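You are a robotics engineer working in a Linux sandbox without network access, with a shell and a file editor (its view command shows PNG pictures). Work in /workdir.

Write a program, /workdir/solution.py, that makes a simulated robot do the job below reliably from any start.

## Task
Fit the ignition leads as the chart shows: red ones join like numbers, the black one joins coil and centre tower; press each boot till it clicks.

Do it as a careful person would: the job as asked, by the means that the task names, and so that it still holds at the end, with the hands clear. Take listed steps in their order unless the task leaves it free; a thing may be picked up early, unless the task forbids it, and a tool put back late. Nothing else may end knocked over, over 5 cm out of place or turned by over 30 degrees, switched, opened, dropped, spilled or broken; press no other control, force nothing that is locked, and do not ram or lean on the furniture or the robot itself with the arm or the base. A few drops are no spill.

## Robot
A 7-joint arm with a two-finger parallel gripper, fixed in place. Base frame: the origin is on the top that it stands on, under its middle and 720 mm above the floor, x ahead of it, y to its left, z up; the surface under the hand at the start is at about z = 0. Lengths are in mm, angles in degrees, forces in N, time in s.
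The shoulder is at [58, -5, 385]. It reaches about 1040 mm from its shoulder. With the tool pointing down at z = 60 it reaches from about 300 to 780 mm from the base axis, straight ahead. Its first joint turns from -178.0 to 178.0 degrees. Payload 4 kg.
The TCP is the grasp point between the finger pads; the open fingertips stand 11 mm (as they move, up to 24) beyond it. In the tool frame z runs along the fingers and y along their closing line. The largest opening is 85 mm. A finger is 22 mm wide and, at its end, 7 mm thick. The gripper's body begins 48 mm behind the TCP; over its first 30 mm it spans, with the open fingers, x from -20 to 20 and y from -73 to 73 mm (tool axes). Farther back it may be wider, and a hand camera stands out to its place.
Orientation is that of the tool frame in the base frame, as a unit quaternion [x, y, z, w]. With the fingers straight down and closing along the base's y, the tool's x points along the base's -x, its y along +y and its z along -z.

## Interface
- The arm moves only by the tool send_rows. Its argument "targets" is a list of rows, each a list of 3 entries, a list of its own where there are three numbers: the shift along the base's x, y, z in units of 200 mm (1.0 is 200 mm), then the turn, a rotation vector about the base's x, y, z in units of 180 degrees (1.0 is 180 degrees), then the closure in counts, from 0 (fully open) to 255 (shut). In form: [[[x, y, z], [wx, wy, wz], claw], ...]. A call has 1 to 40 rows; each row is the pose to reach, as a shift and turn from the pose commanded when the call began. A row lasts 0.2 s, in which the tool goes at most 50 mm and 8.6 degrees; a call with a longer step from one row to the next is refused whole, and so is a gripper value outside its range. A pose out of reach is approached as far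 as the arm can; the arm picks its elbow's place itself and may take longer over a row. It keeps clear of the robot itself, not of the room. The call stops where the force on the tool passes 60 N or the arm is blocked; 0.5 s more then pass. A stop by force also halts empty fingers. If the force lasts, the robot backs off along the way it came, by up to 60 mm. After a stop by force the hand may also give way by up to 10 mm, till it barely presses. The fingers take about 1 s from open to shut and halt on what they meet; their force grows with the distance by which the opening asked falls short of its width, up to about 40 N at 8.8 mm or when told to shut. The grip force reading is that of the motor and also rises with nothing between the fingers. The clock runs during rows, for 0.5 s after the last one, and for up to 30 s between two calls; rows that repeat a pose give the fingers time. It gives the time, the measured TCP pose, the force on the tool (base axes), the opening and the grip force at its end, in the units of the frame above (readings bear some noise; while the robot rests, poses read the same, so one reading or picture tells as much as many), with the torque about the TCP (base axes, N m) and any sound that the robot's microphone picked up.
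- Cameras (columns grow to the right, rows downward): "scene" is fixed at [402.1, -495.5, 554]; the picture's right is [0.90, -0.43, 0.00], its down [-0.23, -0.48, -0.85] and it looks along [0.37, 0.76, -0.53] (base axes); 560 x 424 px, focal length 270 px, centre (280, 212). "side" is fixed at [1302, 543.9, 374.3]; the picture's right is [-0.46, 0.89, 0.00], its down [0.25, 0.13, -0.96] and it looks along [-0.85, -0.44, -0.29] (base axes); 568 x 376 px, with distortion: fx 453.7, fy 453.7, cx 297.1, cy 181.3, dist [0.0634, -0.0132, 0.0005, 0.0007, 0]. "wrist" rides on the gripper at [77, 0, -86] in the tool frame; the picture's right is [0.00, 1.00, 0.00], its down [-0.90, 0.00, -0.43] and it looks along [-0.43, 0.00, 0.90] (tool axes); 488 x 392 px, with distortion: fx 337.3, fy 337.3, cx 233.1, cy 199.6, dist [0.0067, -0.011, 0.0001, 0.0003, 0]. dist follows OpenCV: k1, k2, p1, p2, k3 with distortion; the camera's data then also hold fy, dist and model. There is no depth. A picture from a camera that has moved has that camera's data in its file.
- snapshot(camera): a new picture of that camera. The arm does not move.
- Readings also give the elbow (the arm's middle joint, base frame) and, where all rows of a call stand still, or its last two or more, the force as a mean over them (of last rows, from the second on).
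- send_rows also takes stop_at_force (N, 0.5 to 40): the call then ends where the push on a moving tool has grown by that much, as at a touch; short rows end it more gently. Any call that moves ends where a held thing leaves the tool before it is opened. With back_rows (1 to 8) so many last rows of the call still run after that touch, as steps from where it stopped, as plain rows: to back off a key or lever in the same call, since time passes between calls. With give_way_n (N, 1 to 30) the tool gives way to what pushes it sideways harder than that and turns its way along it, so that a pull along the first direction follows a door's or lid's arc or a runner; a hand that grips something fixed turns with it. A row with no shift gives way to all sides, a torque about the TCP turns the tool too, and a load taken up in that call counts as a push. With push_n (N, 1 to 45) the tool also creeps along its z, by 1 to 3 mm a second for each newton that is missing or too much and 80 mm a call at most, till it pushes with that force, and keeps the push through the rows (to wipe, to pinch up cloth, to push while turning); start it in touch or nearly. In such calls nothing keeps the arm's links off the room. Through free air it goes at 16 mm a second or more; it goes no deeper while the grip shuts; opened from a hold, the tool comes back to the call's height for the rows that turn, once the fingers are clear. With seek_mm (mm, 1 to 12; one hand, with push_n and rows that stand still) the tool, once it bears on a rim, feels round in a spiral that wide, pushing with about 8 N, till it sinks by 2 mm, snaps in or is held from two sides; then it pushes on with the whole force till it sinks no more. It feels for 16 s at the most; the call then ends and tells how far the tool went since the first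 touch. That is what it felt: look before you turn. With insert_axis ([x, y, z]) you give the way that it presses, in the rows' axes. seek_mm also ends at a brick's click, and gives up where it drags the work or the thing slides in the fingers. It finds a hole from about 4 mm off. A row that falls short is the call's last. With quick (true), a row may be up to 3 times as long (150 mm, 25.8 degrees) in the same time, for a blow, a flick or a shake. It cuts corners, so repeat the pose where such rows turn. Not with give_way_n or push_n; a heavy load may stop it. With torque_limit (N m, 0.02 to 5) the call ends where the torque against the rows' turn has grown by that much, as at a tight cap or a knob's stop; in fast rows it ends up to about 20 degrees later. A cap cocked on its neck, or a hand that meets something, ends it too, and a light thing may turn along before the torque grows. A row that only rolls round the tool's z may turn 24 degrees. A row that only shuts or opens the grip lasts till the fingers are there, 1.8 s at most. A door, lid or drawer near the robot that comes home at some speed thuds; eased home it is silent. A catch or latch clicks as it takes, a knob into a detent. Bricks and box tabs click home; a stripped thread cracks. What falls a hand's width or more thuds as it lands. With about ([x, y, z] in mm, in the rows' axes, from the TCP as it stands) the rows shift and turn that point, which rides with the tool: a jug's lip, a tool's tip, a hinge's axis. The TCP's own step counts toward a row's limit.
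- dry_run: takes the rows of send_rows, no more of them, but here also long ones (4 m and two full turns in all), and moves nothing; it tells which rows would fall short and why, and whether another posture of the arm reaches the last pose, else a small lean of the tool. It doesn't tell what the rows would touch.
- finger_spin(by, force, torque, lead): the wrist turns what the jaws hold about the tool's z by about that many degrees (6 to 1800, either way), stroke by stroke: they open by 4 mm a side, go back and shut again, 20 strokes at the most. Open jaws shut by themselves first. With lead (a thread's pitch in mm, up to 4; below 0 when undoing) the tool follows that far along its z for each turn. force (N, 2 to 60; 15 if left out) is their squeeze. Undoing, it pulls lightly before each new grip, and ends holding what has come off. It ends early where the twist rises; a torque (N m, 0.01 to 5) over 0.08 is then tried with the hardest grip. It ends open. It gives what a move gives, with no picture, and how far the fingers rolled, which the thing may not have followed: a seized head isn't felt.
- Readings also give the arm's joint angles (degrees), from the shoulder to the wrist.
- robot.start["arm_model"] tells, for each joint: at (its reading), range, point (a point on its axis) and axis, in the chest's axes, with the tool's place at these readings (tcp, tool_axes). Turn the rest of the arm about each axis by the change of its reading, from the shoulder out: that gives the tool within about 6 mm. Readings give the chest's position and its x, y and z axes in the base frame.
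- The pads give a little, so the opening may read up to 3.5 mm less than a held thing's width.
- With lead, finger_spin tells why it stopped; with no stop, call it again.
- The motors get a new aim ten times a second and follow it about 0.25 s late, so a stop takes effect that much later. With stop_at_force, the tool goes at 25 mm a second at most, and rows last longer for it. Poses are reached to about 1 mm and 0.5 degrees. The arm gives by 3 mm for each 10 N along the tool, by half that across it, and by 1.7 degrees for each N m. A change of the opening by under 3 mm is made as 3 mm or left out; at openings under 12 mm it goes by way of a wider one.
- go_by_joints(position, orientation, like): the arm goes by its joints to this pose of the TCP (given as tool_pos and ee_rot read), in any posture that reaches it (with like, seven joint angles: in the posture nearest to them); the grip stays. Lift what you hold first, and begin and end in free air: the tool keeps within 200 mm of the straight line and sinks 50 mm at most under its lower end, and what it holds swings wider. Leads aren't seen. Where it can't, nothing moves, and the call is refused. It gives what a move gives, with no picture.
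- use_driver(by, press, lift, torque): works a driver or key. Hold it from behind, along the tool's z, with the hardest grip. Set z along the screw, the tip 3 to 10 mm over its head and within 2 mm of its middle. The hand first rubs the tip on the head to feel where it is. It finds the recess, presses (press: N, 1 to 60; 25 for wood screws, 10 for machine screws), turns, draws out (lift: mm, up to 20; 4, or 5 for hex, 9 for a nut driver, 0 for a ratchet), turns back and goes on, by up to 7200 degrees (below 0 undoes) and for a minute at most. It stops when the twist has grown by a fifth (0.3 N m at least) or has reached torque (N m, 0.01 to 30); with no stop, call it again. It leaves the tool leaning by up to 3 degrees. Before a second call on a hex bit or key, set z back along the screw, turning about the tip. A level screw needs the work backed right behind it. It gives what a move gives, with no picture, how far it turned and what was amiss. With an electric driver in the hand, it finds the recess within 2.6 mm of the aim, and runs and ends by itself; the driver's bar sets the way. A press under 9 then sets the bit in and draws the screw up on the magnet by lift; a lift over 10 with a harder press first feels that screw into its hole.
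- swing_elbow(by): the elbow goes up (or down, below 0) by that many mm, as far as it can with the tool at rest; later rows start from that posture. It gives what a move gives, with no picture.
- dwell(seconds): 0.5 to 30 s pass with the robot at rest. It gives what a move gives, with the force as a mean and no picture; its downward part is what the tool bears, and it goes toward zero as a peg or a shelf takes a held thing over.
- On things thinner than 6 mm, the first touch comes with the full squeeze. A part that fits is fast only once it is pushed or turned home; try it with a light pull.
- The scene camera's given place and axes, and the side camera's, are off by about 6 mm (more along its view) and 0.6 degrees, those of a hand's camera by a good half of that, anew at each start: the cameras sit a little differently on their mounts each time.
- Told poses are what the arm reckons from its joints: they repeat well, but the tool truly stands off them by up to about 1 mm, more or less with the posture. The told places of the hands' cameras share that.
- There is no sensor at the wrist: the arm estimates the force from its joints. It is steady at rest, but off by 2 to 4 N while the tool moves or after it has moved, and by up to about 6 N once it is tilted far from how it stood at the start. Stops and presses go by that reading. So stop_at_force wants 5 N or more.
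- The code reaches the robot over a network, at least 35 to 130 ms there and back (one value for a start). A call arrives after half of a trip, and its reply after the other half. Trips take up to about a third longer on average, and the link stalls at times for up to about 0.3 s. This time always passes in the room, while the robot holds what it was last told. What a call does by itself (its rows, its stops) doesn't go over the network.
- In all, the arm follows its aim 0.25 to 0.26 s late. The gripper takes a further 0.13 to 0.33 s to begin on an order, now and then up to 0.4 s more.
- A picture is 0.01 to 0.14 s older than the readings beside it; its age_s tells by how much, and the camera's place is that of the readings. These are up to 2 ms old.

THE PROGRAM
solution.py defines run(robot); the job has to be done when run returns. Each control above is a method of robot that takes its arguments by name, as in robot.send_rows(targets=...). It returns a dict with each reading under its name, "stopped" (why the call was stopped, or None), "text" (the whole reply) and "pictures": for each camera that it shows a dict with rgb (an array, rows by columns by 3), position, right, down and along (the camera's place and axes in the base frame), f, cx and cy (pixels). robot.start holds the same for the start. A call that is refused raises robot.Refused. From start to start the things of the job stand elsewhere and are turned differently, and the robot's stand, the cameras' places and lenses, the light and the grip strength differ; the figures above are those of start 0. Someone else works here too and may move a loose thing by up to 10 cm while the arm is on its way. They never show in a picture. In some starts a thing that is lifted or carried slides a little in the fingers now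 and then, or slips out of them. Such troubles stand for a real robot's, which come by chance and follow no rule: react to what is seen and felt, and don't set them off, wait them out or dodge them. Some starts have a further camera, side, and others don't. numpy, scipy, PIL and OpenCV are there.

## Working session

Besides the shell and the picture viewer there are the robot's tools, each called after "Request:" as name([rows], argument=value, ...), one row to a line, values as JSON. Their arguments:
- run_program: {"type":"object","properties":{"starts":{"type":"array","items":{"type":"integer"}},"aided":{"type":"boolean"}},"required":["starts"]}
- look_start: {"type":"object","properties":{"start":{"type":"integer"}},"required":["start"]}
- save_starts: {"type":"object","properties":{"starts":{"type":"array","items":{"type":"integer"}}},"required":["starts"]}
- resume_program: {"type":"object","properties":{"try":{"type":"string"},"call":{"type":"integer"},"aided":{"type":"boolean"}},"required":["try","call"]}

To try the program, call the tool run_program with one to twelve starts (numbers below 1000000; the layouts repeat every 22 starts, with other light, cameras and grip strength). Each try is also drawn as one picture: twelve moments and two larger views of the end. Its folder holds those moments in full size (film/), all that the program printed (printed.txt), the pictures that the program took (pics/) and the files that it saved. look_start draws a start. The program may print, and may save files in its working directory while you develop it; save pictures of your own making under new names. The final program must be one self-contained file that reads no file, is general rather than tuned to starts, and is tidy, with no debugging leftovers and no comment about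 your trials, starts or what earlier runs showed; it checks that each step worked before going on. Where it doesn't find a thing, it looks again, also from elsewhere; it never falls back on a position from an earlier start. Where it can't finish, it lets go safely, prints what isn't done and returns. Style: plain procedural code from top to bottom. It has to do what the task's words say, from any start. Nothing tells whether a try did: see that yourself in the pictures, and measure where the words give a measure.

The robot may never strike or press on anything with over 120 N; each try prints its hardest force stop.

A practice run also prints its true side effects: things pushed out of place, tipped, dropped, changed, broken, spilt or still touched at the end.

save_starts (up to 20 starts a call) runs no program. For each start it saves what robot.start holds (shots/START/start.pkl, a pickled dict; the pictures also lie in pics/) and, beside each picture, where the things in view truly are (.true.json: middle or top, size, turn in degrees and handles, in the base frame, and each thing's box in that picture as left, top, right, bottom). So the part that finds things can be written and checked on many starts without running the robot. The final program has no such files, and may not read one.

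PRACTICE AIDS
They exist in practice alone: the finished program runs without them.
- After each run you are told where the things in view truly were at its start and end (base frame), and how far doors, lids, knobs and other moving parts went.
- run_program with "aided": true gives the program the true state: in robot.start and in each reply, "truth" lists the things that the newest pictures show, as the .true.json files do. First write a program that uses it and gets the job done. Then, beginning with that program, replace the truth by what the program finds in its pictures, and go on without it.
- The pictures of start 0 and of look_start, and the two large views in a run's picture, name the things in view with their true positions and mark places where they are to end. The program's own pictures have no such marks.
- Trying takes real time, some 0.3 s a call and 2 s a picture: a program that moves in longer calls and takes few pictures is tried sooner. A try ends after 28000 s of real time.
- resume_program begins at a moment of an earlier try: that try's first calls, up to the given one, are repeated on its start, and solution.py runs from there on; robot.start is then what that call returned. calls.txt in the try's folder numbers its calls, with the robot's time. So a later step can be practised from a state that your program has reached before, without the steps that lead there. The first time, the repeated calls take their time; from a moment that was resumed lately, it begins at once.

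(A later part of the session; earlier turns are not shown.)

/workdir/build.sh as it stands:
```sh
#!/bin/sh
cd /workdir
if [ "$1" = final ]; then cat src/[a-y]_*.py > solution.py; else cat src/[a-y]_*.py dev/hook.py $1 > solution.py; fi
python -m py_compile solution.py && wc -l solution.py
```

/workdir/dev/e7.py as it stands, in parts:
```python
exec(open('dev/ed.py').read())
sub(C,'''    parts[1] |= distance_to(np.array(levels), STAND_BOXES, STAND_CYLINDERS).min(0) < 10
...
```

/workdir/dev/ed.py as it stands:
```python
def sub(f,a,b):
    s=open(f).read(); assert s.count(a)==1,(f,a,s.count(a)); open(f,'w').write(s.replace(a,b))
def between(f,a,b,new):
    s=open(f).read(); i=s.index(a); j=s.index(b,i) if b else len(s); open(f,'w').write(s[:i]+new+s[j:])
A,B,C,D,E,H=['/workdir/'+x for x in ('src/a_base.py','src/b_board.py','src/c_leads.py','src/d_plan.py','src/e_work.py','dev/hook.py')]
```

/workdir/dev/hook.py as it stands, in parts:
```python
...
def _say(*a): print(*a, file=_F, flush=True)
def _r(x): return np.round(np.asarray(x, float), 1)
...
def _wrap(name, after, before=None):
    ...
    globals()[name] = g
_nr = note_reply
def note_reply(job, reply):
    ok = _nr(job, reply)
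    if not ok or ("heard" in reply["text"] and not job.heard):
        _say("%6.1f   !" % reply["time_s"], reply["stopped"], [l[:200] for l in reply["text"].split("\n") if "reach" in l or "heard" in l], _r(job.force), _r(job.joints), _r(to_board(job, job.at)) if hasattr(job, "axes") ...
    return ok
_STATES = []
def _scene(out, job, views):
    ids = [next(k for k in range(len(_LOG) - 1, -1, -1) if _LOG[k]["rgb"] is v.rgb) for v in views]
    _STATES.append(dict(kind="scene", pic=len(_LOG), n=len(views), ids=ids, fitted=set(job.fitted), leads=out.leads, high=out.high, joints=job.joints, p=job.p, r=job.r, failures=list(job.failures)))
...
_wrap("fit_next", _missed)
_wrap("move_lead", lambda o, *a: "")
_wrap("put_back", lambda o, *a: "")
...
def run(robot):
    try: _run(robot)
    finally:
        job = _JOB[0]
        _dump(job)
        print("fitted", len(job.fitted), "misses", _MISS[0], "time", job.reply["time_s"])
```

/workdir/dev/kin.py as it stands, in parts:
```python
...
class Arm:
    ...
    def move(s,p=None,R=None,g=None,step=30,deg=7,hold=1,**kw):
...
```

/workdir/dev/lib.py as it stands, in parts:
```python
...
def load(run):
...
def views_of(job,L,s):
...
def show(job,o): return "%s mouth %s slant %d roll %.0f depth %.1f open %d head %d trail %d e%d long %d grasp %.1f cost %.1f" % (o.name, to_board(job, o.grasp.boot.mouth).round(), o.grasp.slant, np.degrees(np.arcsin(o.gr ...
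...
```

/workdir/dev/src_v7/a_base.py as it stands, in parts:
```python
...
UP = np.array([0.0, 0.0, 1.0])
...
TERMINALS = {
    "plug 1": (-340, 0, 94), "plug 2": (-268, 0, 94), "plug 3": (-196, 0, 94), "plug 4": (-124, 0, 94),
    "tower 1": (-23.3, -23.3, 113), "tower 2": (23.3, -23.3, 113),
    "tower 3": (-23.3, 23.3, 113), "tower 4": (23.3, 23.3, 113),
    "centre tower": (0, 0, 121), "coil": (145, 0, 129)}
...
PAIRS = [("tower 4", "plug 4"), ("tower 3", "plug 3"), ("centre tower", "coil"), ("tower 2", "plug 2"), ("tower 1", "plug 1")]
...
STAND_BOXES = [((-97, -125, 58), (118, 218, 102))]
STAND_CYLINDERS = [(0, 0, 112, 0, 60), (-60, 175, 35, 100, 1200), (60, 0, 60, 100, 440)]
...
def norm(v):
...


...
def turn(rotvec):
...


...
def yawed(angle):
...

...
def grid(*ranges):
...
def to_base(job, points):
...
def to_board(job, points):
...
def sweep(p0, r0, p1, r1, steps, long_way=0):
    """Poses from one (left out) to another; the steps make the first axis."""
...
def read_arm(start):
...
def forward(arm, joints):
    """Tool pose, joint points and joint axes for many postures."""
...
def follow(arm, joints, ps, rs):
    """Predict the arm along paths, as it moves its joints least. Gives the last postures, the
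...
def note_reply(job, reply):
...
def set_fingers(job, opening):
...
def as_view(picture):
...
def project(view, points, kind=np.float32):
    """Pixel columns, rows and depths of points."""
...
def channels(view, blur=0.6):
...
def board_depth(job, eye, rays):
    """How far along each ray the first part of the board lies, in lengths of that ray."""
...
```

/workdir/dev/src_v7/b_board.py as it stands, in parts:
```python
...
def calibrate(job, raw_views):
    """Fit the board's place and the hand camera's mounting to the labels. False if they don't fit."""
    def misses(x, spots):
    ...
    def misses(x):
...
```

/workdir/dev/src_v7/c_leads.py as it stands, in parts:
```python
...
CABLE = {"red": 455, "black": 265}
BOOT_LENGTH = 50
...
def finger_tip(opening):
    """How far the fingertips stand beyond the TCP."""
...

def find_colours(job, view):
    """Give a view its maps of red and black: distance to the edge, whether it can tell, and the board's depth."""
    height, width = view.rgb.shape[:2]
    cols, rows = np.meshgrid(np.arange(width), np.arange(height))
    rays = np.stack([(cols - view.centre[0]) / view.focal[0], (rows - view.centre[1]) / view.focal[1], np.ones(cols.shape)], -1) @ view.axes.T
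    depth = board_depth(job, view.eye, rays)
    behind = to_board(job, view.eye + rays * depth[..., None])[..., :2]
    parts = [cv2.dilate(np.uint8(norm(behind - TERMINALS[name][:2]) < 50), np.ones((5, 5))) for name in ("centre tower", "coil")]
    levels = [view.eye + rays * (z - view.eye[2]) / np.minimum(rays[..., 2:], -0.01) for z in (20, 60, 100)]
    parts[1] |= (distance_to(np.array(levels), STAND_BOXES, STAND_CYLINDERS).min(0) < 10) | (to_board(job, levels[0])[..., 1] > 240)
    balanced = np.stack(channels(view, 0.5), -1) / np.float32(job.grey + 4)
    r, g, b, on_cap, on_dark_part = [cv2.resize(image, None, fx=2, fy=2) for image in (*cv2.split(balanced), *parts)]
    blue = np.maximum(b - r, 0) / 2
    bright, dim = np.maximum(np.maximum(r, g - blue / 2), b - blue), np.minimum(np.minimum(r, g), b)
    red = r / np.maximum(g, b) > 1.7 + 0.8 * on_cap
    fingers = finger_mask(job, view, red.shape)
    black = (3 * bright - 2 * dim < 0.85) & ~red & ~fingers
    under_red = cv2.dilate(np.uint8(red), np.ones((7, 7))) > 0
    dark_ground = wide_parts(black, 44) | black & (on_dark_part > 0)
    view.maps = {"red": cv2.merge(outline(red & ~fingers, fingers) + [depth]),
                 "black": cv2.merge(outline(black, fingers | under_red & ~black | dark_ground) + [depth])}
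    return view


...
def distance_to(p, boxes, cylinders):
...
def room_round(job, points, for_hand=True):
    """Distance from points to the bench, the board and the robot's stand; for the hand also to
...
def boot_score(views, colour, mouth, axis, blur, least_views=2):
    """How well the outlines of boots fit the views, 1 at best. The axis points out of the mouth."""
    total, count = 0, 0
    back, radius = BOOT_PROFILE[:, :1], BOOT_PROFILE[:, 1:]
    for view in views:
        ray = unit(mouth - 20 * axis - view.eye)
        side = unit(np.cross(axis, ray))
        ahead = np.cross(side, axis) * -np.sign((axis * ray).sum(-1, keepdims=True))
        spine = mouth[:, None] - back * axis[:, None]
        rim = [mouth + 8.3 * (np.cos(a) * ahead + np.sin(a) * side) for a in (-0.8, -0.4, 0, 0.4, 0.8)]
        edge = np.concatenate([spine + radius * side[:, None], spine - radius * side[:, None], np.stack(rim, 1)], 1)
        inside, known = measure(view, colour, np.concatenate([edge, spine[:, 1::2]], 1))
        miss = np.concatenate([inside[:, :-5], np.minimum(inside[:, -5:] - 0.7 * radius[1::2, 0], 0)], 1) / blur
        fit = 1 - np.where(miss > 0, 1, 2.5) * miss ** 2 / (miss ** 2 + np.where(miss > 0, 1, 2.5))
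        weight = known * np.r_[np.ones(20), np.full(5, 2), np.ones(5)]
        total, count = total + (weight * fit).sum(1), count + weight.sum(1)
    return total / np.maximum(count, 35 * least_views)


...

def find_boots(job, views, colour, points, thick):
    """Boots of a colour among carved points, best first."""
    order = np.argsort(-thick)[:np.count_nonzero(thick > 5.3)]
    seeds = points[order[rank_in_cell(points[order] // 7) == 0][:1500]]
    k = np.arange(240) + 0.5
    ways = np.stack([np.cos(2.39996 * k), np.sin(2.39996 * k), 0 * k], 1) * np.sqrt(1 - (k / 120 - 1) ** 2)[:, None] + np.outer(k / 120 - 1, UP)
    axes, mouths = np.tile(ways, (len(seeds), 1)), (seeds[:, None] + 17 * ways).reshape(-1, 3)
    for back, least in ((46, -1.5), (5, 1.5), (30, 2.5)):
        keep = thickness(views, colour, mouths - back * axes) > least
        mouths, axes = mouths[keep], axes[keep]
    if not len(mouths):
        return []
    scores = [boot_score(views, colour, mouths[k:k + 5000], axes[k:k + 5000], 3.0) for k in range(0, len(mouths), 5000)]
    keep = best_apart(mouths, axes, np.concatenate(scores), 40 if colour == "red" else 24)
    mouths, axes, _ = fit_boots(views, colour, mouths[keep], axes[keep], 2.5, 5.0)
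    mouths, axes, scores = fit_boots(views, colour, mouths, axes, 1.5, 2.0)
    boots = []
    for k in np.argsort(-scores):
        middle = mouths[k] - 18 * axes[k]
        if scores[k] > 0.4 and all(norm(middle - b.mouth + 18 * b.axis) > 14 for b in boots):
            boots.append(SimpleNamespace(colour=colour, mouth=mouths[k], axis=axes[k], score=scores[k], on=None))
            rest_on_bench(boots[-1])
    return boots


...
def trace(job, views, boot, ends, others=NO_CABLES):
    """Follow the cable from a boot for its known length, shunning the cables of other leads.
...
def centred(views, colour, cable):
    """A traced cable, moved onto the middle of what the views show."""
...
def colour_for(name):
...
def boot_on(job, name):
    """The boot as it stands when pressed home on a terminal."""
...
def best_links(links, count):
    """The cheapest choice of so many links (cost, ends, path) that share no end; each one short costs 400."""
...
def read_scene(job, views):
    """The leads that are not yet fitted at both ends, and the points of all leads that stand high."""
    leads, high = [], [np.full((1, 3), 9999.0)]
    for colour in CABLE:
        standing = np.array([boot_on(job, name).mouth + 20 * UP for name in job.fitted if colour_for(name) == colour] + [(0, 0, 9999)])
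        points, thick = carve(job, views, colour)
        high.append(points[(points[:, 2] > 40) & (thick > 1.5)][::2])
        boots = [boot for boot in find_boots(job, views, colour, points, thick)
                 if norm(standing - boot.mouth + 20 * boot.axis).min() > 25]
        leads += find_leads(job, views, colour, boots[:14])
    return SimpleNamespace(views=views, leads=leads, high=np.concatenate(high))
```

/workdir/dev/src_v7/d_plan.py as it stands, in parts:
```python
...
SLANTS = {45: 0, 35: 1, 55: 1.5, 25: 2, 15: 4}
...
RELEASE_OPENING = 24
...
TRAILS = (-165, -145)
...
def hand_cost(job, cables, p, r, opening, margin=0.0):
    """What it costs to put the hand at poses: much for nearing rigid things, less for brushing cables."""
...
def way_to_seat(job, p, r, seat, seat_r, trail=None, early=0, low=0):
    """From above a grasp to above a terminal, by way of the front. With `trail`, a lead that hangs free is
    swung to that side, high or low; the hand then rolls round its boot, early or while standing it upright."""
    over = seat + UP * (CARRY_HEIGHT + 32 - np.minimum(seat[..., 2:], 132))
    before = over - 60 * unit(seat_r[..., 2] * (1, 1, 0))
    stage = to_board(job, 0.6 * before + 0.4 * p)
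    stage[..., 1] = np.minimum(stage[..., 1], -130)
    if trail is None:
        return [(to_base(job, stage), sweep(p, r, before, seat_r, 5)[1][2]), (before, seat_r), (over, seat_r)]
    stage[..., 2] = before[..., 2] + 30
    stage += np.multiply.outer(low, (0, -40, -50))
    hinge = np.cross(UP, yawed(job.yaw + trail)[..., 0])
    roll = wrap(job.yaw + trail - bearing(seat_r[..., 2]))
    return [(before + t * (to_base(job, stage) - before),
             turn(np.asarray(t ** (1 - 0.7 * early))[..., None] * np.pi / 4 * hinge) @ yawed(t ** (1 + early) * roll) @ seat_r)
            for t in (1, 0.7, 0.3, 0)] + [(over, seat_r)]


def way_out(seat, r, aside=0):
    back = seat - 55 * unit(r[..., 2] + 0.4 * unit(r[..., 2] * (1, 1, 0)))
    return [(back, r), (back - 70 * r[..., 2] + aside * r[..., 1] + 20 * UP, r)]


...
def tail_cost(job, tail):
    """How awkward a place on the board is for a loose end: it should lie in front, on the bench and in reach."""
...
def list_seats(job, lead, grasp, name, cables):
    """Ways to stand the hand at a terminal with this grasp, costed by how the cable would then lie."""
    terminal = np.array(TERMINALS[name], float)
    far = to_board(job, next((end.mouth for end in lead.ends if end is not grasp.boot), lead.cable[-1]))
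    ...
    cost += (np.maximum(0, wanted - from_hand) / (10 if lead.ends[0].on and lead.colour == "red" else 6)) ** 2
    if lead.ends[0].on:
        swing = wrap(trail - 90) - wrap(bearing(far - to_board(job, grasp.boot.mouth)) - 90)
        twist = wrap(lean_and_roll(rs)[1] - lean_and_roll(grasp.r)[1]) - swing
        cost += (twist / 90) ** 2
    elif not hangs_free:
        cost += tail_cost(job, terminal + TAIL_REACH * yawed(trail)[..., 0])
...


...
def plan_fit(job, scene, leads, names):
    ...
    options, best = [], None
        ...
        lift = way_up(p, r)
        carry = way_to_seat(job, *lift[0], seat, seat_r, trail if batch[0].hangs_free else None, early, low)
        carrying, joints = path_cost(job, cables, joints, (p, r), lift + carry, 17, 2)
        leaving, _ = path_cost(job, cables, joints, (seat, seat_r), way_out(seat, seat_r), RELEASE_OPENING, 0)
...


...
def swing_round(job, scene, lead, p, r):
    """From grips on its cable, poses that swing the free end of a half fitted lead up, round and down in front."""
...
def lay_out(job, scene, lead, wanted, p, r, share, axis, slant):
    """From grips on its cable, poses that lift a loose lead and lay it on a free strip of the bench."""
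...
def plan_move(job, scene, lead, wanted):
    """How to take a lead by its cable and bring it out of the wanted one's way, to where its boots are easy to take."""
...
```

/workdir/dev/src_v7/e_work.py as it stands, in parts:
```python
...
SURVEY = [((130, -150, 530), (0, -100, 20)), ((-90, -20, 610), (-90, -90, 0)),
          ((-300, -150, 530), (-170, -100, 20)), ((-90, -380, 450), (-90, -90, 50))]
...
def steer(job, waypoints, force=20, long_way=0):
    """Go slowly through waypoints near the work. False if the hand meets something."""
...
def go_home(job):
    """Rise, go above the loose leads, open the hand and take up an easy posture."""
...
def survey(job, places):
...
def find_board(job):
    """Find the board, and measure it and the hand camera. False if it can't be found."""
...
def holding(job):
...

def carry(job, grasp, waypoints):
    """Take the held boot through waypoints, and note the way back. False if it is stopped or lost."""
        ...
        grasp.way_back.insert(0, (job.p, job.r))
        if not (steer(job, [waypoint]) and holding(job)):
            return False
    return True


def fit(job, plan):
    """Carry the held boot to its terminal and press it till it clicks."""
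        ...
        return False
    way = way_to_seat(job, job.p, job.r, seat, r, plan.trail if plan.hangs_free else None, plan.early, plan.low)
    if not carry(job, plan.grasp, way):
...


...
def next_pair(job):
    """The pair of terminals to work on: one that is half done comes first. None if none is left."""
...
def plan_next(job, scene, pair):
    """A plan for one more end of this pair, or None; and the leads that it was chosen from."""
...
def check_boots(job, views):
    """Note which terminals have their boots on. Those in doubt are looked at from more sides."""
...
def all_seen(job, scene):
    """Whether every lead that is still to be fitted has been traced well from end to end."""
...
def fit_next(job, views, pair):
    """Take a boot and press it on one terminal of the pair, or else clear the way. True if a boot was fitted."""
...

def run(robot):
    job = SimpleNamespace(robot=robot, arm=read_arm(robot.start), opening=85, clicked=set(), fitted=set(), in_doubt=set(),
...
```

```bash
cd /workdir && cat > /tmp/e2.py <<'EOF'
exec(open('dev/ed.py').read())
sub(E, '''def carry(job, grasp, waypoints):''', '''def wrist_allows(job, p, r):
    """Whether the last joint can turn far enough for a move. At its end the arm would swing its elbow down instead."""
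    return abs(follow(job.arm, job.joints, *sweep(job.p, job.r, p[None], r[None], 12))[0][0, 6]) < job.arm.limits[6, 1]


def carry(job, grasp, waypoints):''')
sub(E, '''        if not (steer(job, [waypoint]) and holding(job)):
            return False
    return True


def fit(''', '''        if not (wrist_allows(job, *waypoint) and steer(job, [waypoint]) and holding(job)):
            return False
    return True


def fit(''')
between(E, 'def run(robot):', None, '''def fit_all(job):
    """Look over the bench, check the boots that are on and fit one more, until none is left."""
    for _ in range(50):
        go_home(job)
        views = survey(job, SURVEY)
        if not next_pair(job):
            job.in_doubt |= job.clicked
        check_boots(job, views)
        pair = next_pair(job)
        if not pair:
            break
        if not fit_next(job, views, pair):
            job.misses[pair] += 1
    go_home(job)


def report(job):
    missing, unseen = sorted(set(TERMINALS) - job.fitted), sorted(job.in_doubt & job.fitted)
    if missing:
        print("Not done: no boot is fitted on " + ", ".join(missing) + ".")
    if unseen:
        print("Not sure: a boot clicked on " + ", ".join(unseen) + ", but it couldn't be seen there.")
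    if not missing and not unseen:
        print("All five leads are fitted.")


def run(robot):
    job = SimpleNamespace(robot=robot, arm=read_arm(robot.start), opening=85, clicked=set(), fitted=set(), in_doubt=set(),
                          failures=[], misses=dict.fromkeys(PAIRS, 0))
    note_reply(job, robot.start)
    job.p, job.r = job.at, job.at_r
    camera = as_view(robot.start["pictures"]["wrist"])
    job.camera_p, job.camera_r = job.r.T @ (camera.eye - job.p), job.r.T @ camera.axes
    try:
        if find_board(job):
            fit_all(job)
        else:
            print("The engine board wasn't found.")
    except robot.Refused as refusal:
        print("A move was refused:", refusal)
        set_fingers(job, 30)
        go_home(job)
    report(job)
''')
sub(H, '''    ok = _nr(job, reply)
''', '''    ok = _nr(job, reply)
    if hasattr(job, "axes"):
        _pts = forward(job.arm, job.joints[None])[2][0]
        _room = room_round(job, np.array([_pts[2] + (_pts[3] - _pts[2]) / 2, _pts[3], (_pts[3] + _pts[5]) / 2, _pts[5]]))
        _LOW[0] = min(_LOW[0], _room.min())
        if _room.min() < 60: _say("%6.1f   ! low link" % reply["time_s"], _room.round(), _r(job.joints))
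''')
sub(H, '_nr = note_reply\n', '_nr = note_reply\n_LOW = [999]\n')
sub(H, '''"time", job.reply["time_s"])''', '''"time", job.reply["time_s"], "link room", round(_LOW[0]))''')
sub(H, '''_wrap("move_lead",''', '''_wrap("wrist_allows", lambda o, *a: None if o else " ! wrist limit")
_wrap("move_lead",''')
EOF
python /tmp/e2.py && ./build.sh && cat > dev/unused.py <<'EOF'
import ast,re,sys,glob
s=''.join(open(f).read() for f in sorted(glob.glob('/workdir/src/[a-y]_*.py')))
t=ast.parse(s)
names=[n.name for n in t.body if isinstance(n,ast.FunctionDef)]+[x.id for n in t.body if isinstance(n,ast.Assign) for x in n.targets]
print('unused globals',[n for n in names if len(re.findall(r'\b'+n+r'\b',s))<2])
for f in [n for n in t.body if isinstance(n,ast.FunctionDef)]:
    loads={x.id for x in ast.walk(f) if isinstance(x,ast.Name) and isinstance(x.ctx,ast.Load)}
    stores={x.id for x in ast.walk(f) if isinstance(x,ast.Name) and isinstance(x.ctx,ast.Store)}|{a.arg for a in f.args.args}
    if stores-loads-{'_'}: print(f.name,stores-loads-{'_'})
    sh=stores&set(names)
    if sh: print('  shadows',f.name,sh)
print('longest line',max(len(l) for l in s.split('\n')), sum(len(l)>120 for l in s.split('\n')))
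EOF
python dev/unused.py
```

```text
1539 solution.py
unused globals ['run']
  shadows boot_score {'fit'}
find_boots {'job'}
  shadows plan_fit {'carry'}
longest line 144 35
```

```bash
cd /workdir && cat > /tmp/e3.py <<'EOF'
exec(open('dev/ed.py').read())
sub(C, 'def find_boots(job, views, colour, points, thick):', 'def find_boots(views, colour, points, thick):')
sub(C, 'find_boots(job, views, colour, points, thick)\n', 'find_boots(views, colour, points, thick)\n')
sub(C, '        fit = 1 - np.where(miss > 0', '        match = 1 - np.where(miss > 0')
sub(C, '(weight * fit).sum(1)', '(weight * match).sum(1)')
sub(D, '        carry = way_to_seat(', '        way = way_to_seat(')
sub(D, 'lift + carry, 17, 2)', 'lift + way, 17, 2)')
EOF
python /tmp/e3.py && awk 'length>120 {print FILENAME":"FNR": "$0}' src/*.py
```

```text
src/a_base.py:24: PAIRS = [("tower 4", "plug 4"), ("tower 3", "plug 3"), ("centre tower", "coil"), ("tower 2", "plug 2"), ("tower 1", "plug 1")]
src/a_base.py:227:     return [a.reshape(points.shape[:-1]) for a in (view.focal[0] * x + view.centre[0], view.focal[1] * y + view.centre[1], depth)]
src/b_board.py:23:         sides = [cv2.matchTemplate(patch, edge * (side > 0) * (np.abs(along) < half - 1) / (10 * half / step), cv2.TM_CCORR)
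src/c_leads.py:8: BOOT_PROFILE = np.array([(2, 8.8), (8, 8.4), (15, 8.3), (22, 8.3), (29, 8.5), (34, 8.8), (39, 7.5), (44, 6.0), (49, 4.8),
src/c_leads.py:25:     return [cv2.resize(np.float32(image), None, fx=0.5, fy=0.5, interpolation=cv2.INTER_AREA) for image in (signed, ~unknown)]
src/c_leads.py:43:         corners = np.concatenate([grid((-13, 13), side * np.array((half - 2.5, half + 9.5)), [finger_tip(2 * half) + 2]),
src/c_leads.py:54:     rays = np.stack([(cols - view.centre[0]) / view.focal[0], (rows - view.centre[1]) / view.focal[1], np.ones(cols.shape)], -1) @ view.axes.T
src/c_leads.py:57:     parts = [cv2.dilate(np.uint8(norm(behind - TERMINALS[name][:2]) < 50), np.ones((5, 5))) for name in ("centre tower", "coil")]
src/c_leads.py:59:     parts[1] |= (distance_to(np.array(levels), STAND_BOXES, STAND_CYLINDERS).min(0) < 10) | (to_board(job, levels[0])[..., 1] > 240)
src/c_leads.py:107:     gaps += [[np.hypot(x - x0, y - y0) - radius, np.maximum(z - high, low - z)] for x0, y0, radius, low, high in cylinders]
src/c_leads.py:149:         steps = random.normal(size=(tries, 1, x.shape[1])) * spread * 0.08 ** (k / rounds) * random.uniform(0.2, 1, (tries, 1, 1))
src/c_leads.py:182:     ways = np.stack([np.cos(2.39996 * k), np.sin(2.39996 * k), 0 * k], 1) * np.sqrt(1 - (k / 120 - 1) ** 2)[:, None] + np.outer(k / 120 - 1, UP)
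src/c_leads.py:246:             total = (costs + (norm(paths[:, -1] - end.mouth + BOOT_LENGTH * end.axis) / 5) ** 2 + 10 * (1 - ways @ end.axis)
src/c_leads.py:311:     leads = [SimpleNamespace(colour=colour, ends=[ends[i] for i in chosen], cable=centred(views, colour, path), cost=cost)
src/c_leads.py:316:             lead.cable = centred(views, colour, trace(job, views, lead.ends[0], [], cKDTree(np.concatenate(whole)))[-1][1])
src/c_leads.py:324:         standing = np.array([boot_on(job, name).mouth + 20 * UP for name in job.fitted if colour_for(name) == colour] + [(0, 0, 9999)])
src/d_plan.py:34:     finger += [(0, half + 16, -25, 16), (0, 40 + opening / 7, -48, 20), (0, 45 + opening / 12, -70, 20), (55, 22, -148, 28)]
src/d_plan.py:35:     body = [(0, 0, -66, 22), (-44, 0, -99, 22), (50, 0, -100, 18), (80, 0, -95, 25)] + [(0, 0, z, 44) for z in range(-115, -330, -50)]
src/d_plan.py:160:              turn(np.asarray(t ** (1 - 0.7 * early))[..., None] * np.pi / 4 * hinge) @ yawed(t ** (1 + early) * roll) @ seat_r)
src/d_plan.py:183:     cost = (np.array([SLANTS[s] for s in slant]) + 3 * (depth < 6) + 3 * (1 - np.cos(np.radians(roll))) * norm(boot.axis[:2])
src/d_plan.py:203:         reached += [SimpleNamespace(**{**vars(grasp), "cost": grasp.cost + cost + 2 * long_way}, long_way=long_way, joints=posture)
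src/d_plan.py:225:     cost = grasp.cost + low + ((heading - 90) / 50) ** 2 + hand_cost(job, cables, seats - 2 * UP, rs, RELEASE_OPENING, 1)
src/d_plan.py:234:     return [SimpleNamespace(lead=lead, grasp=grasp, name=name, hangs_free=hangs_free, heading=heading[k], trail=trail[k],
src/d_plan.py:235:                             early=early[k], low=low[k], seat=seats[k], seat_r=rs[k], cost=cost[k]) for k in range(len(cost))]
src/d_plan.py:288:     goals = np.array([TRAILS[1]]) if lead.colour == "black" else np.arange(10, 60, 5.0) - (70 if terminal[0] < -100 else 180)
src/d_plan.py:304:     cost = tail_cost(job, lines[[0, -1]]).sum(0) + crowded[[0, 1, -2, -1]].sum(0) / 2 + crowded.mean(0) + (angle / 10) ** 2
src/d_plan.py:336:     way += swing_round(job, scene, lead, p, r) if lead.ends[0].on else lay_out(job, scene, lead, wanted, p, r, share, axis, slant)
src/d_plan.py:339:     cost += 20 * np.abs(share - best_share) + (roll / 50) ** 2 + (slant / 25) ** 2 + 30 * np.maximum(0, r[:, 2, 2] + 0.4)
src/e_work.py:9: SECOND_SURVEY = [((120, -300, 480), (60, -60, 40)), ((-290, -300, 480), (-260, -60, 40)), ((-90, -200, 640), (-90, -40, 0))]
src/e_work.py:10: LABEL_VIEWS = [((20, -60, 350), (-20, -10, 0), -30), ((-10, -200, 280), (-40, 0, 40), -90), ((-200, -60, 350), (-150, -10, 0), -150)]
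src/e_work.py:21:     dodges = [[(start_p + aside, start_r), (p + aside, r)] for aside in (40 * r[:, 1], -40 * r[:, 1], -90 * job.axes[:, 1])]
src/e_work.py:49:             note_reply(job, job.robot.go_by_joints(position=p.tolist(), orientation=Rotation.from_matrix(r).as_quat().tolist(),
src/e_work.py:173: SEARCH = [(0, 0), (3, 0), (-3, 0), (6, 0), (-6, 0), (0, 3), (0, -3), (3, 3.5), (-3, -3.5), (3, -3.5), (-3, 3.5), (9, 0), (-9, 0)]
src/e_work.py:305:     return sum(len(lead.ends) == 2 and lead.cost < 150 for lead in scene.leads) == sum(not job.fitted >= set(pair) for pair in PAIRS)
src/e_work.py:369:     job = SimpleNamespace(robot=robot, arm=read_arm(robot.start), opening=85, clicked=set(), fitted=set(), in_doubt=set(),
```

```bash
cd /workdir && export OMP_NUM_THREADS=1 OPENBLAS_NUM_THREADS=1 && cat > dev/t42.py <<'EOF'
exec(open('/workdir/dev/lib.py').read())
for run,ks in [('023_start183',[0,5,8]),('022_start197',[0,2,5]),('023_start191',[3]),('023_start198',[8])]:
    job,L,S=load(run); SS=[x for x in S if x['kind']=='scene']; job.misses=dict.fromkeys(PAIRS,0)
    for k in ks:
        V=views_of(job,L,SS[k]); sc=read_scene(job,V); plan,leads=plan_next(job,sc,next_pair(job))
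        mv=plan_move(job,sc,leads[0],leads[0])
        print(run,k,[round(float(l.cost),3) for l in sc.leads],len(sc.high),plan and show(job,plan),round(mv.cost,3),mv.way[-1][0],all_seen(job,sc))
    print(calibrate(job,[as_view(p) for p in L[:7]]),job.mount_error.round(3).tolist())
EOF
python dev/t42.py > /tmp/before.txt; cat > /tmp/e4.py <<'EOF'
exec(open('dev/ed.py').read())
sub(A, '''("centre tower", "coil"), ("tower 2", "plug 2"), ("tower 1", "plug 1")]''', '''("centre tower", "coil"),
         ("tower 2", "plug 2"), ("tower 1", "plug 1")]''')
sub(A, '''    return [a.reshape(points.shape[:-1]) for a in (view.focal[0] * x + view.centre[0], view.focal[1] * y + view.centre[1], depth)]''',
'''    cols, rows = view.focal[0] * x + view.centre[0], view.focal[1] * y + view.centre[1]
    return [values.reshape(points.shape[:-1]) for values in (cols, rows, depth)]''')
sub(B, '''        sides = [cv2.matchTemplate(patch, edge * (side > 0) * (np.abs(along) < half - 1) / (10 * half / step), cv2.TM_CCORR)
                 for side, along in ((a, b), (-a, b), (b, a), (-b, a))]
''', '''        templates = [edge * (side > 0) * (np.abs(along) < half - 1) / (10 * half / step)
                     for side, along in ((a, b), (-a, b), (b, a), (-b, a))]
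        sides = [cv2.matchTemplate(patch, template, cv2.TM_CCORR) for template in templates]
''')
sub(C, '''BOOT_PROFILE = np.array([(2, 8.8), (8, 8.4), (15, 8.3), (22, 8.3), (29, 8.5), (34, 8.8), (39, 7.5), (44, 6.0), (49, 4.8),
                         (56, 4.0)])''', '''# Distances back from a boot's mouth, each with its radius there.
BOOT_PROFILE = np.array([(2, 8.8), (8, 8.4), (15, 8.3), (22, 8.3), (29, 8.5),
                         (34, 8.8), (39, 7.5), (44, 6.0), (49, 4.8), (56, 4.0)])''')
sub(C, '''    return [cv2.resize(np.float32(image), None, fx=0.5, fy=0.5, interpolation=cv2.INTER_AREA) for image in (signed, ~unknown)]''',
'''    return [cv2.resize(np.float32(image), None, fx=0.5, fy=0.5, interpolation=cv2.INTER_AREA)
            for image in (signed, ~unknown)]''')
sub(C, '''        corners = np.concatenate([grid((-13, 13), side * np.array((half - 2.5, half + 9.5)), [finger_tip(2 * half) + 2]),
                                  grid((-20, 20), side * np.array((half - 4.5, half + 33.5)), [-40])])
        pixels = np.stack(project(view, job.at + corners @ job.at_r.T)[:2], 1)''', '''        tip = grid((-13, 13), side * np.array((half - 2.5, half + 9.5)), [finger_tip(2 * half) + 2])
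        root = grid((-20, 20), side * np.array((half - 4.5, half + 33.5)), [-40])
        pixels = np.stack(project(view, job.at + np.concatenate([tip, root]) @ job.at_r.T)[:2], 1)''')
between(C, 'def find_colours(job, view):', '    blue = np.maximum(b - r, 0) / 2', '''def backdrop(job, view):
    """For each pixel the board's depth, whether it shows the brown cap, and whether it shows something dark:
    the coil, the robot's stand or the gap behind the bench."""
    cols, rows = np.meshgrid(np.arange(view.rgb.shape[1]), np.arange(view.rgb.shape[0]))
    x, y = (cols - view.centre[0]) / view.focal[0], (rows - view.centre[1]) / view.focal[1]
    rays = np.stack([x, y, np.ones(x.shape)], -1) @ view.axes.T
    depth = board_depth(job, view.eye, rays)
    behind = to_board(job, view.eye + rays * depth[..., None])[..., :2]
    cap, coil = [cv2.dilate(np.uint8(norm(behind - TERMINALS[name][:2]) < 50), np.ones((5, 5)))
                 for name in ("centre tower", "coil")]
    levels = np.array([view.eye + rays * (z - view.eye[2]) / np.minimum(rays[..., 2:], -0.01) for z in (20, 60, 100)])
    stand = distance_to(levels, STAND_BOXES, STAND_CYLINDERS).min(0) < 10
    return depth, cap, coil | stand | (to_board(job, levels[0])[..., 1] > 240)


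def find_colours(job, view):
    """Give a view its maps of red and black: distance to the edge, whether it can tell, and the board's depth."""
    depth, *parts = backdrop(job, view)
    balanced = np.stack(channels(view, 0.5), -1) / np.float32(job.grey + 4)
    r, g, b, on_cap, on_dark_part = [cv2.resize(image, None, fx=2, fy=2) for image in (*cv2.split(balanced), *parts)]
''')
sub(C, '''np.maximum(z - high, low - z)] for x0, y0, radius, low, high in cylinders]''', '''np.maximum(z - high, low - z)]
             for x0, y0, radius, low, high in cylinders]''')
sub(C, '''        steps = random.normal(size=(tries, 1, x.shape[1])) * spread * 0.08 ** (k / rounds) * random.uniform(0.2, 1, (tries, 1, 1))
''', '''        steps = random.normal(size=(tries, 1, x.shape[1])) * spread * 0.08 ** (k / rounds)
        steps *= random.uniform(0.2, 1, (tries, 1, 1))
''')
sub(C, '''def find_boots(views''', '''def all_ways(count):
    """Unit vectors spread evenly over the sphere."""
    k = np.arange(count) + 0.5
    height, angle = 2 * k / count - 1, 2.39996 * k
    return np.c_[np.c_[np.cos(angle), np.sin(angle)] * np.sqrt(1 - height ** 2)[:, None], height]


def find_boots(views''')
between(C, '''    k = np.arange(240) + 0.5
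''', '''    axes, mouths = np.tile(ways''', '''    ways = all_ways(240)
''')
sub(C, '''            total = (costs + (norm(paths[:, -1] - end.mouth + BOOT_LENGTH * end.axis) / 5) ** 2 + 10 * (1 - ways @ end.axis)
                     + 2 * (step - CABLE[boot.colour] / 10) ** 2)
''', '''            gap = norm(paths[:, -1] - end.mouth + BOOT_LENGTH * end.axis)
            total = costs + (gap / 5) ** 2 + 10 * (1 - ways @ end.axis) + 2 * (step - CABLE[boot.colour] / 10) ** 2
''')
sub(C, '''    leads = [SimpleNamespace(colour=colour, ends=[ends[i] for i in chosen], cable=centred(views, colour, path), cost=cost)
             for cost, chosen, path in best_links(sorted(links, key=lambda link: link[0]), len(open_pairs))[1]]
''', '''    links = best_links(sorted(links, key=lambda link: link[0]), len(open_pairs))[1]
    leads = [SimpleNamespace(colour=colour, ends=[ends[i] for i in two], cable=centred(views, colour, path), cost=cost)
             for cost, two, path in links]
''')
sub(C, '''            lead.cable = centred(views, colour, trace(job, views, lead.ends[0], [], cKDTree(np.concatenate(whole)))[-1][1])
''', '''            path = trace(job, views, lead.ends[0], [], cKDTree(np.concatenate(whole)))[-1][1]
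            lead.cable = centred(views, colour, path)
''')
sub(C, '''        standing = np.array([boot_on(job, name).mouth + 20 * UP for name in job.fitted if colour_for(name) == colour] + [(0, 0, 9999)])
''', '''        standing = [boot_on(job, name).mouth + 20 * UP for name in job.fitted if colour_for(name) == colour]
''')
sub(C, '''if norm(standing - boot.mouth + 20 * boot.axis).min() > 25]''', '''if all(norm(middle - boot.mouth + 20 * boot.axis) > 25 for middle in standing)]''')
sub(D, '''    finger += [(0, half + 16, -25, 16), (0, 40 + opening / 7, -48, 20), (0, 45 + opening / 12, -70, 20), (55, 22, -148, 28)]
    body = [(0, 0, -66, 22), (-44, 0, -99, 22), (50, 0, -100, 18), (80, 0, -95, 25)] + [(0, 0, z, 44) for z in range(-115, -330, -50)]
''', '''    finger += [(0, half + 16, -25, 16), (0, 40 + opening / 7, -48, 20), (0, 45 + opening / 12, -70, 20)]
    body = [(0, 0, -66, 22), (-44, 0, -99, 22), (50, 0, -100, 18), (80, 0, -95, 25), (55, -22, -148, 28)]
    body += [(55, 22, -148, 28)] + [(0, 0, z, 44) for z in range(-115, -330, -50)]
''')
between(D, '''    return [(before + t * (to_base(job, stage) - before),''', '''

def way_out''', '''    way = []
    for t in (1, 0.7, 0.3, 0):
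        tilt = turn(np.asarray(t ** (1 - 0.7 * early))[..., None] * np.pi / 4 * hinge)
        way.append((before + t * (to_base(job, stage) - before), tilt @ yawed(t ** (1 + early) * roll) @ seat_r))
    return way + [(over, seat_r)]
''')
sub(D, '''    cost = (np.array([SLANTS[s] for s in slant]) + 3 * (depth < 6) + 3 * (1 - np.cos(np.radians(roll))) * norm(boot.axis[:2])
            + 30 * np.maximum(0, r[:, 2, 2] + 0.5) + fingers.min(0) + 30 * max(0, 0.75 - boot.score))
''', '''    cost = np.array([SLANTS[s] for s in slant]) + 3 * (depth < 6) + fingers.min(0) + 30 * max(0, 0.75 - boot.score)
    cost += 3 * (1 - np.cos(np.radians(roll))) * norm(boot.axis[:2]) + 30 * np.maximum(0, r[:, 2, 2] + 0.5)
''')
sub(D, '''        reached += [SimpleNamespace(**{**vars(grasp), "cost": grasp.cost + cost + 2 * long_way}, long_way=long_way, joints=posture)
                    for grasp, cost, posture in zip(grasps, coming + closing, joints)]
''', '''        reached += [SimpleNamespace(**{**vars(grasp), "cost": grasp.cost + cost}, long_way=long_way, joints=posture)
                    for grasp, cost, posture in zip(grasps, coming + closing + 2 * long_way, joints)]
''')
sub(D, '''    cost = grasp.cost + low + ((heading - 90) / 50) ** 2 + hand_cost(job, cables, seats - 2 * UP, rs, RELEASE_OPENING, 1)
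''', '''    cost = grasp.cost + low + ((heading - 90) / 50) ** 2
    cost += hand_cost(job, cables, seats - 2 * UP, rs, RELEASE_OPENING, 1)
''')
sub(D, '''hangs_free=hangs_free, heading=heading[k], trail=trail[k],
                            early=early[k], low=low[k], seat=seats[k], seat_r=rs[k], cost=cost[k]) for k in range(len(cost))]''',
'''hangs_free=hangs_free, heading=heading[k],
                            trail=trail[k], early=early[k], low=low[k], seat=seats[k], seat_r=rs[k], cost=cost[k])
            for k in range(len(cost))]''')
sub(D, '''    goals = np.array([TRAILS[1]]) if lead.colour == "black" else np.arange(10, 60, 5.0) - (70 if terminal[0] < -100 else 180)
''', '''    red_goals = np.arange(10, 60, 5.0) - (70 if terminal[0] < -100 else 180)
    goals = np.array([TRAILS[1]]) if lead.colour == "black" else red_goals
''')
sub(D, '''    cost = tail_cost(job, lines[[0, -1]]).sum(0) + crowded[[0, 1, -2, -1]].sum(0) / 2 + crowded.mean(0) + (angle / 10) ** 2
''', '''    cost = tail_cost(job, lines[[0, -1]]).sum(0) + (angle / 10) ** 2
    cost += crowded[[0, 1, -2, -1]].sum(0) / 2 + crowded.mean(0)
''')
sub(D, '''    way += swing_round(job, scene, lead, p, r) if lead.ends[0].on else lay_out(job, scene, lead, wanted, p, r, share, axis, slant)
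''', '''    if lead.ends[0].on:
        way += swing_round(job, scene, lead, p, r)
    else:
        way += lay_out(job, scene, lead, wanted, p, r, share, axis, slant)
''')
sub(D, '''    cost += 20 * np.abs(share - best_share) + (roll / 50) ** 2 + (slant / 25) ** 2 + 30 * np.maximum(0, r[:, 2, 2] + 0.4)
''', '''    cost += 20 * np.abs(share - best_share) + (roll / 50) ** 2 + (slant / 25) ** 2
    cost += 30 * np.maximum(0, r[:, 2, 2] + 0.4)
''')
sub(E, '''((-260, -60, 40)), ((-90, -200, 640)'''[1:], '''(-260, -60, 40)),
                 ((-90, -200, 640)''')
sub(E, '''((-10, -200, 280), (-40, 0, 40), -90), ((-200''', '''((-10, -200, 280), (-40, 0, 40), -90),
               ((-200''')
sub(E, '''    dodges = [[(start_p + aside, start_r), (p + aside, r)] for aside in (40 * r[:, 1], -40 * r[:, 1], -90 * job.axes[:, 1])]
''', '''    dodges = [[(start_p + aside, start_r), (p + aside, r)]
              for aside in (40 * r[:, 1], -40 * r[:, 1], -90 * job.axes[:, 1])]
''')
sub(E, '''            note_reply(job, job.robot.go_by_joints(position=p.tolist(), orientation=Rotation.from_matrix(r).as_quat().tolist(),
                                                   like=easy.tolist()))
''', '''            quat = Rotation.from_matrix(r).as_quat()
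            note_reply(job, job.robot.go_by_joints(position=p.tolist(), orientation=quat.tolist(), like=easy.tolist()))
''')
sub(E, '''SEARCH = [(0, 0), (3, 0), (-3, 0), (6, 0), (-6, 0), (0, 3), (0, -3), (3, 3.5), (-3, -3.5), (3, -3.5), (-3, 3.5), (9, 0), (-9, 0)]''',
'''# Where to try round a terminal, along the hand's heading and across it, as a boot may slide in the fingers.
SEARCH = [(0, 0), (3, 0), (-3, 0), (6, 0), (-6, 0), (0, 3), (0, -3),
          (3, 3.5), (-3, -3.5), (3, -3.5), (-3, 3.5), (9, 0), (-9, 0)]''')
sub(E, '''    return sum(len(lead.ends) == 2 and lead.cost < 150 for lead in scene.leads) == sum(not job.fitted >= set(pair) for pair in PAIRS)''',
'''    traced = sum(len(lead.ends) == 2 and lead.cost < 150 for lead in scene.leads)
    return traced == sum(not job.fitted >= set(pair) for pair in PAIRS)''')
sub(E, '''opening=85, clicked=set(), fitted=set(), in_doubt=set(),
                          failures=[]''', '''opening=85,
                          clicked=set(), fitted=set(), in_doubt=set(), failures=[]''')
EOF
python /tmp/e4.py && awk 'length>120 {print FILENAME":"FNR": "$0}' src/*.py; ./build.sh; python dev/unused.py; python dev/t42.py > /tmp/after.txt; diff /tmp/before.txt /tmp/after.txt && echo same; cut -c1-200 /tmp/after.txt
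```

```text
1579 solution.py
unused globals ['run']
longest line 120 0
same
023_start183 0 [8.976, 17.897, 19.695, 20.519, 19.745] 363 plug 4 mouth [-308. -171.    8.] slant 45 roll 0 depth 6.5 open 30 head 80 trail -35 e0 long 0 grasp 0.8 cost 4.0 4.857 [ 506.3 -257.2  146. 
023_start183 5 [-324.151, -6.521, 18.832, 28.602] 678 tower 3 mouth [ 165. -127.    7.] slant 35 roll -19 depth 6.5 open 30 head 60 trail -172 e0 long 0 grasp 32.4 cost 49.4 1.25 [ 427.3 -101.8  219.4
023_start183 8 [-3.784, 10.066, 26.578] 806 centre tower mouth [-148. -101.    8.] slant 25 roll 0 depth 6.5 open 30 head 120 trail -145 e1 long 0 grasp 16.7 cost 21.1 7.129 [ 589.8 -345.6  146. ] Tru
True [0.764, 2.471, -0.931, -0.975, -0.846, 1.235]
022_start197 0 [-12.655, -10.72, -10.371, 21.509, 3.091] 165 plug 4 mouth [-433. -252.    9.] slant 45 roll -0 depth 6.5 open 30 head 70 trail -42 e0 long 0 grasp 0.0 cost 4.9 16.367 [472.5 218.6 146.
022_start197 2 [-341.156, -8.094, 7.777, 27.594, 10.962] 1246 tower 4 mouth [ 166. -237.    7.] slant 55 roll 9 depth 6.5 open 30 head 50 trail -171 e0 long 0 grasp 44.5 cost 55.8 8.489 [606.5 299.7 1
022_start197 5 [-11.573, -10.99, 5.885, 5.192] 631 plug 3 mouth [-317.  -79.   13.] slant 35 roll -0 depth 6.5 open 23 head 70 trail -30 e0 long 0 grasp 9.4 cost 12.3 12.883 [551.2 253.3 146. ] True
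True [4.5, 1.196, -8.518, -3.29, 0.678, 3.52]
023_start191 3 [-336.466, -6.943, 3.298, 4.949, 22.957] 195 tower 4 mouth [228. -47.   7.] slant 35 roll -27 depth 6.5 open 30 head 50 trail -171 e0 long 0 grasp 626.5 cost 953.8 3.56 [577.  240.1 307
True [0.203, 4.754, -3.688, 0.483, -2.212, -3.285]
023_start198 8 [-9.06, -3.368, -354.278] 1825 coil mouth [-227.  -10.  122.] slant 55 roll 15 depth 6.5 open 30 head 80 trail 180 e0 long 0 grasp 6.1 cost 9.1 10.375 [436.8 185.6 345.8] True
True [0.555, 0.456, -8.252, -2.17, -5.948, 5.032]
```

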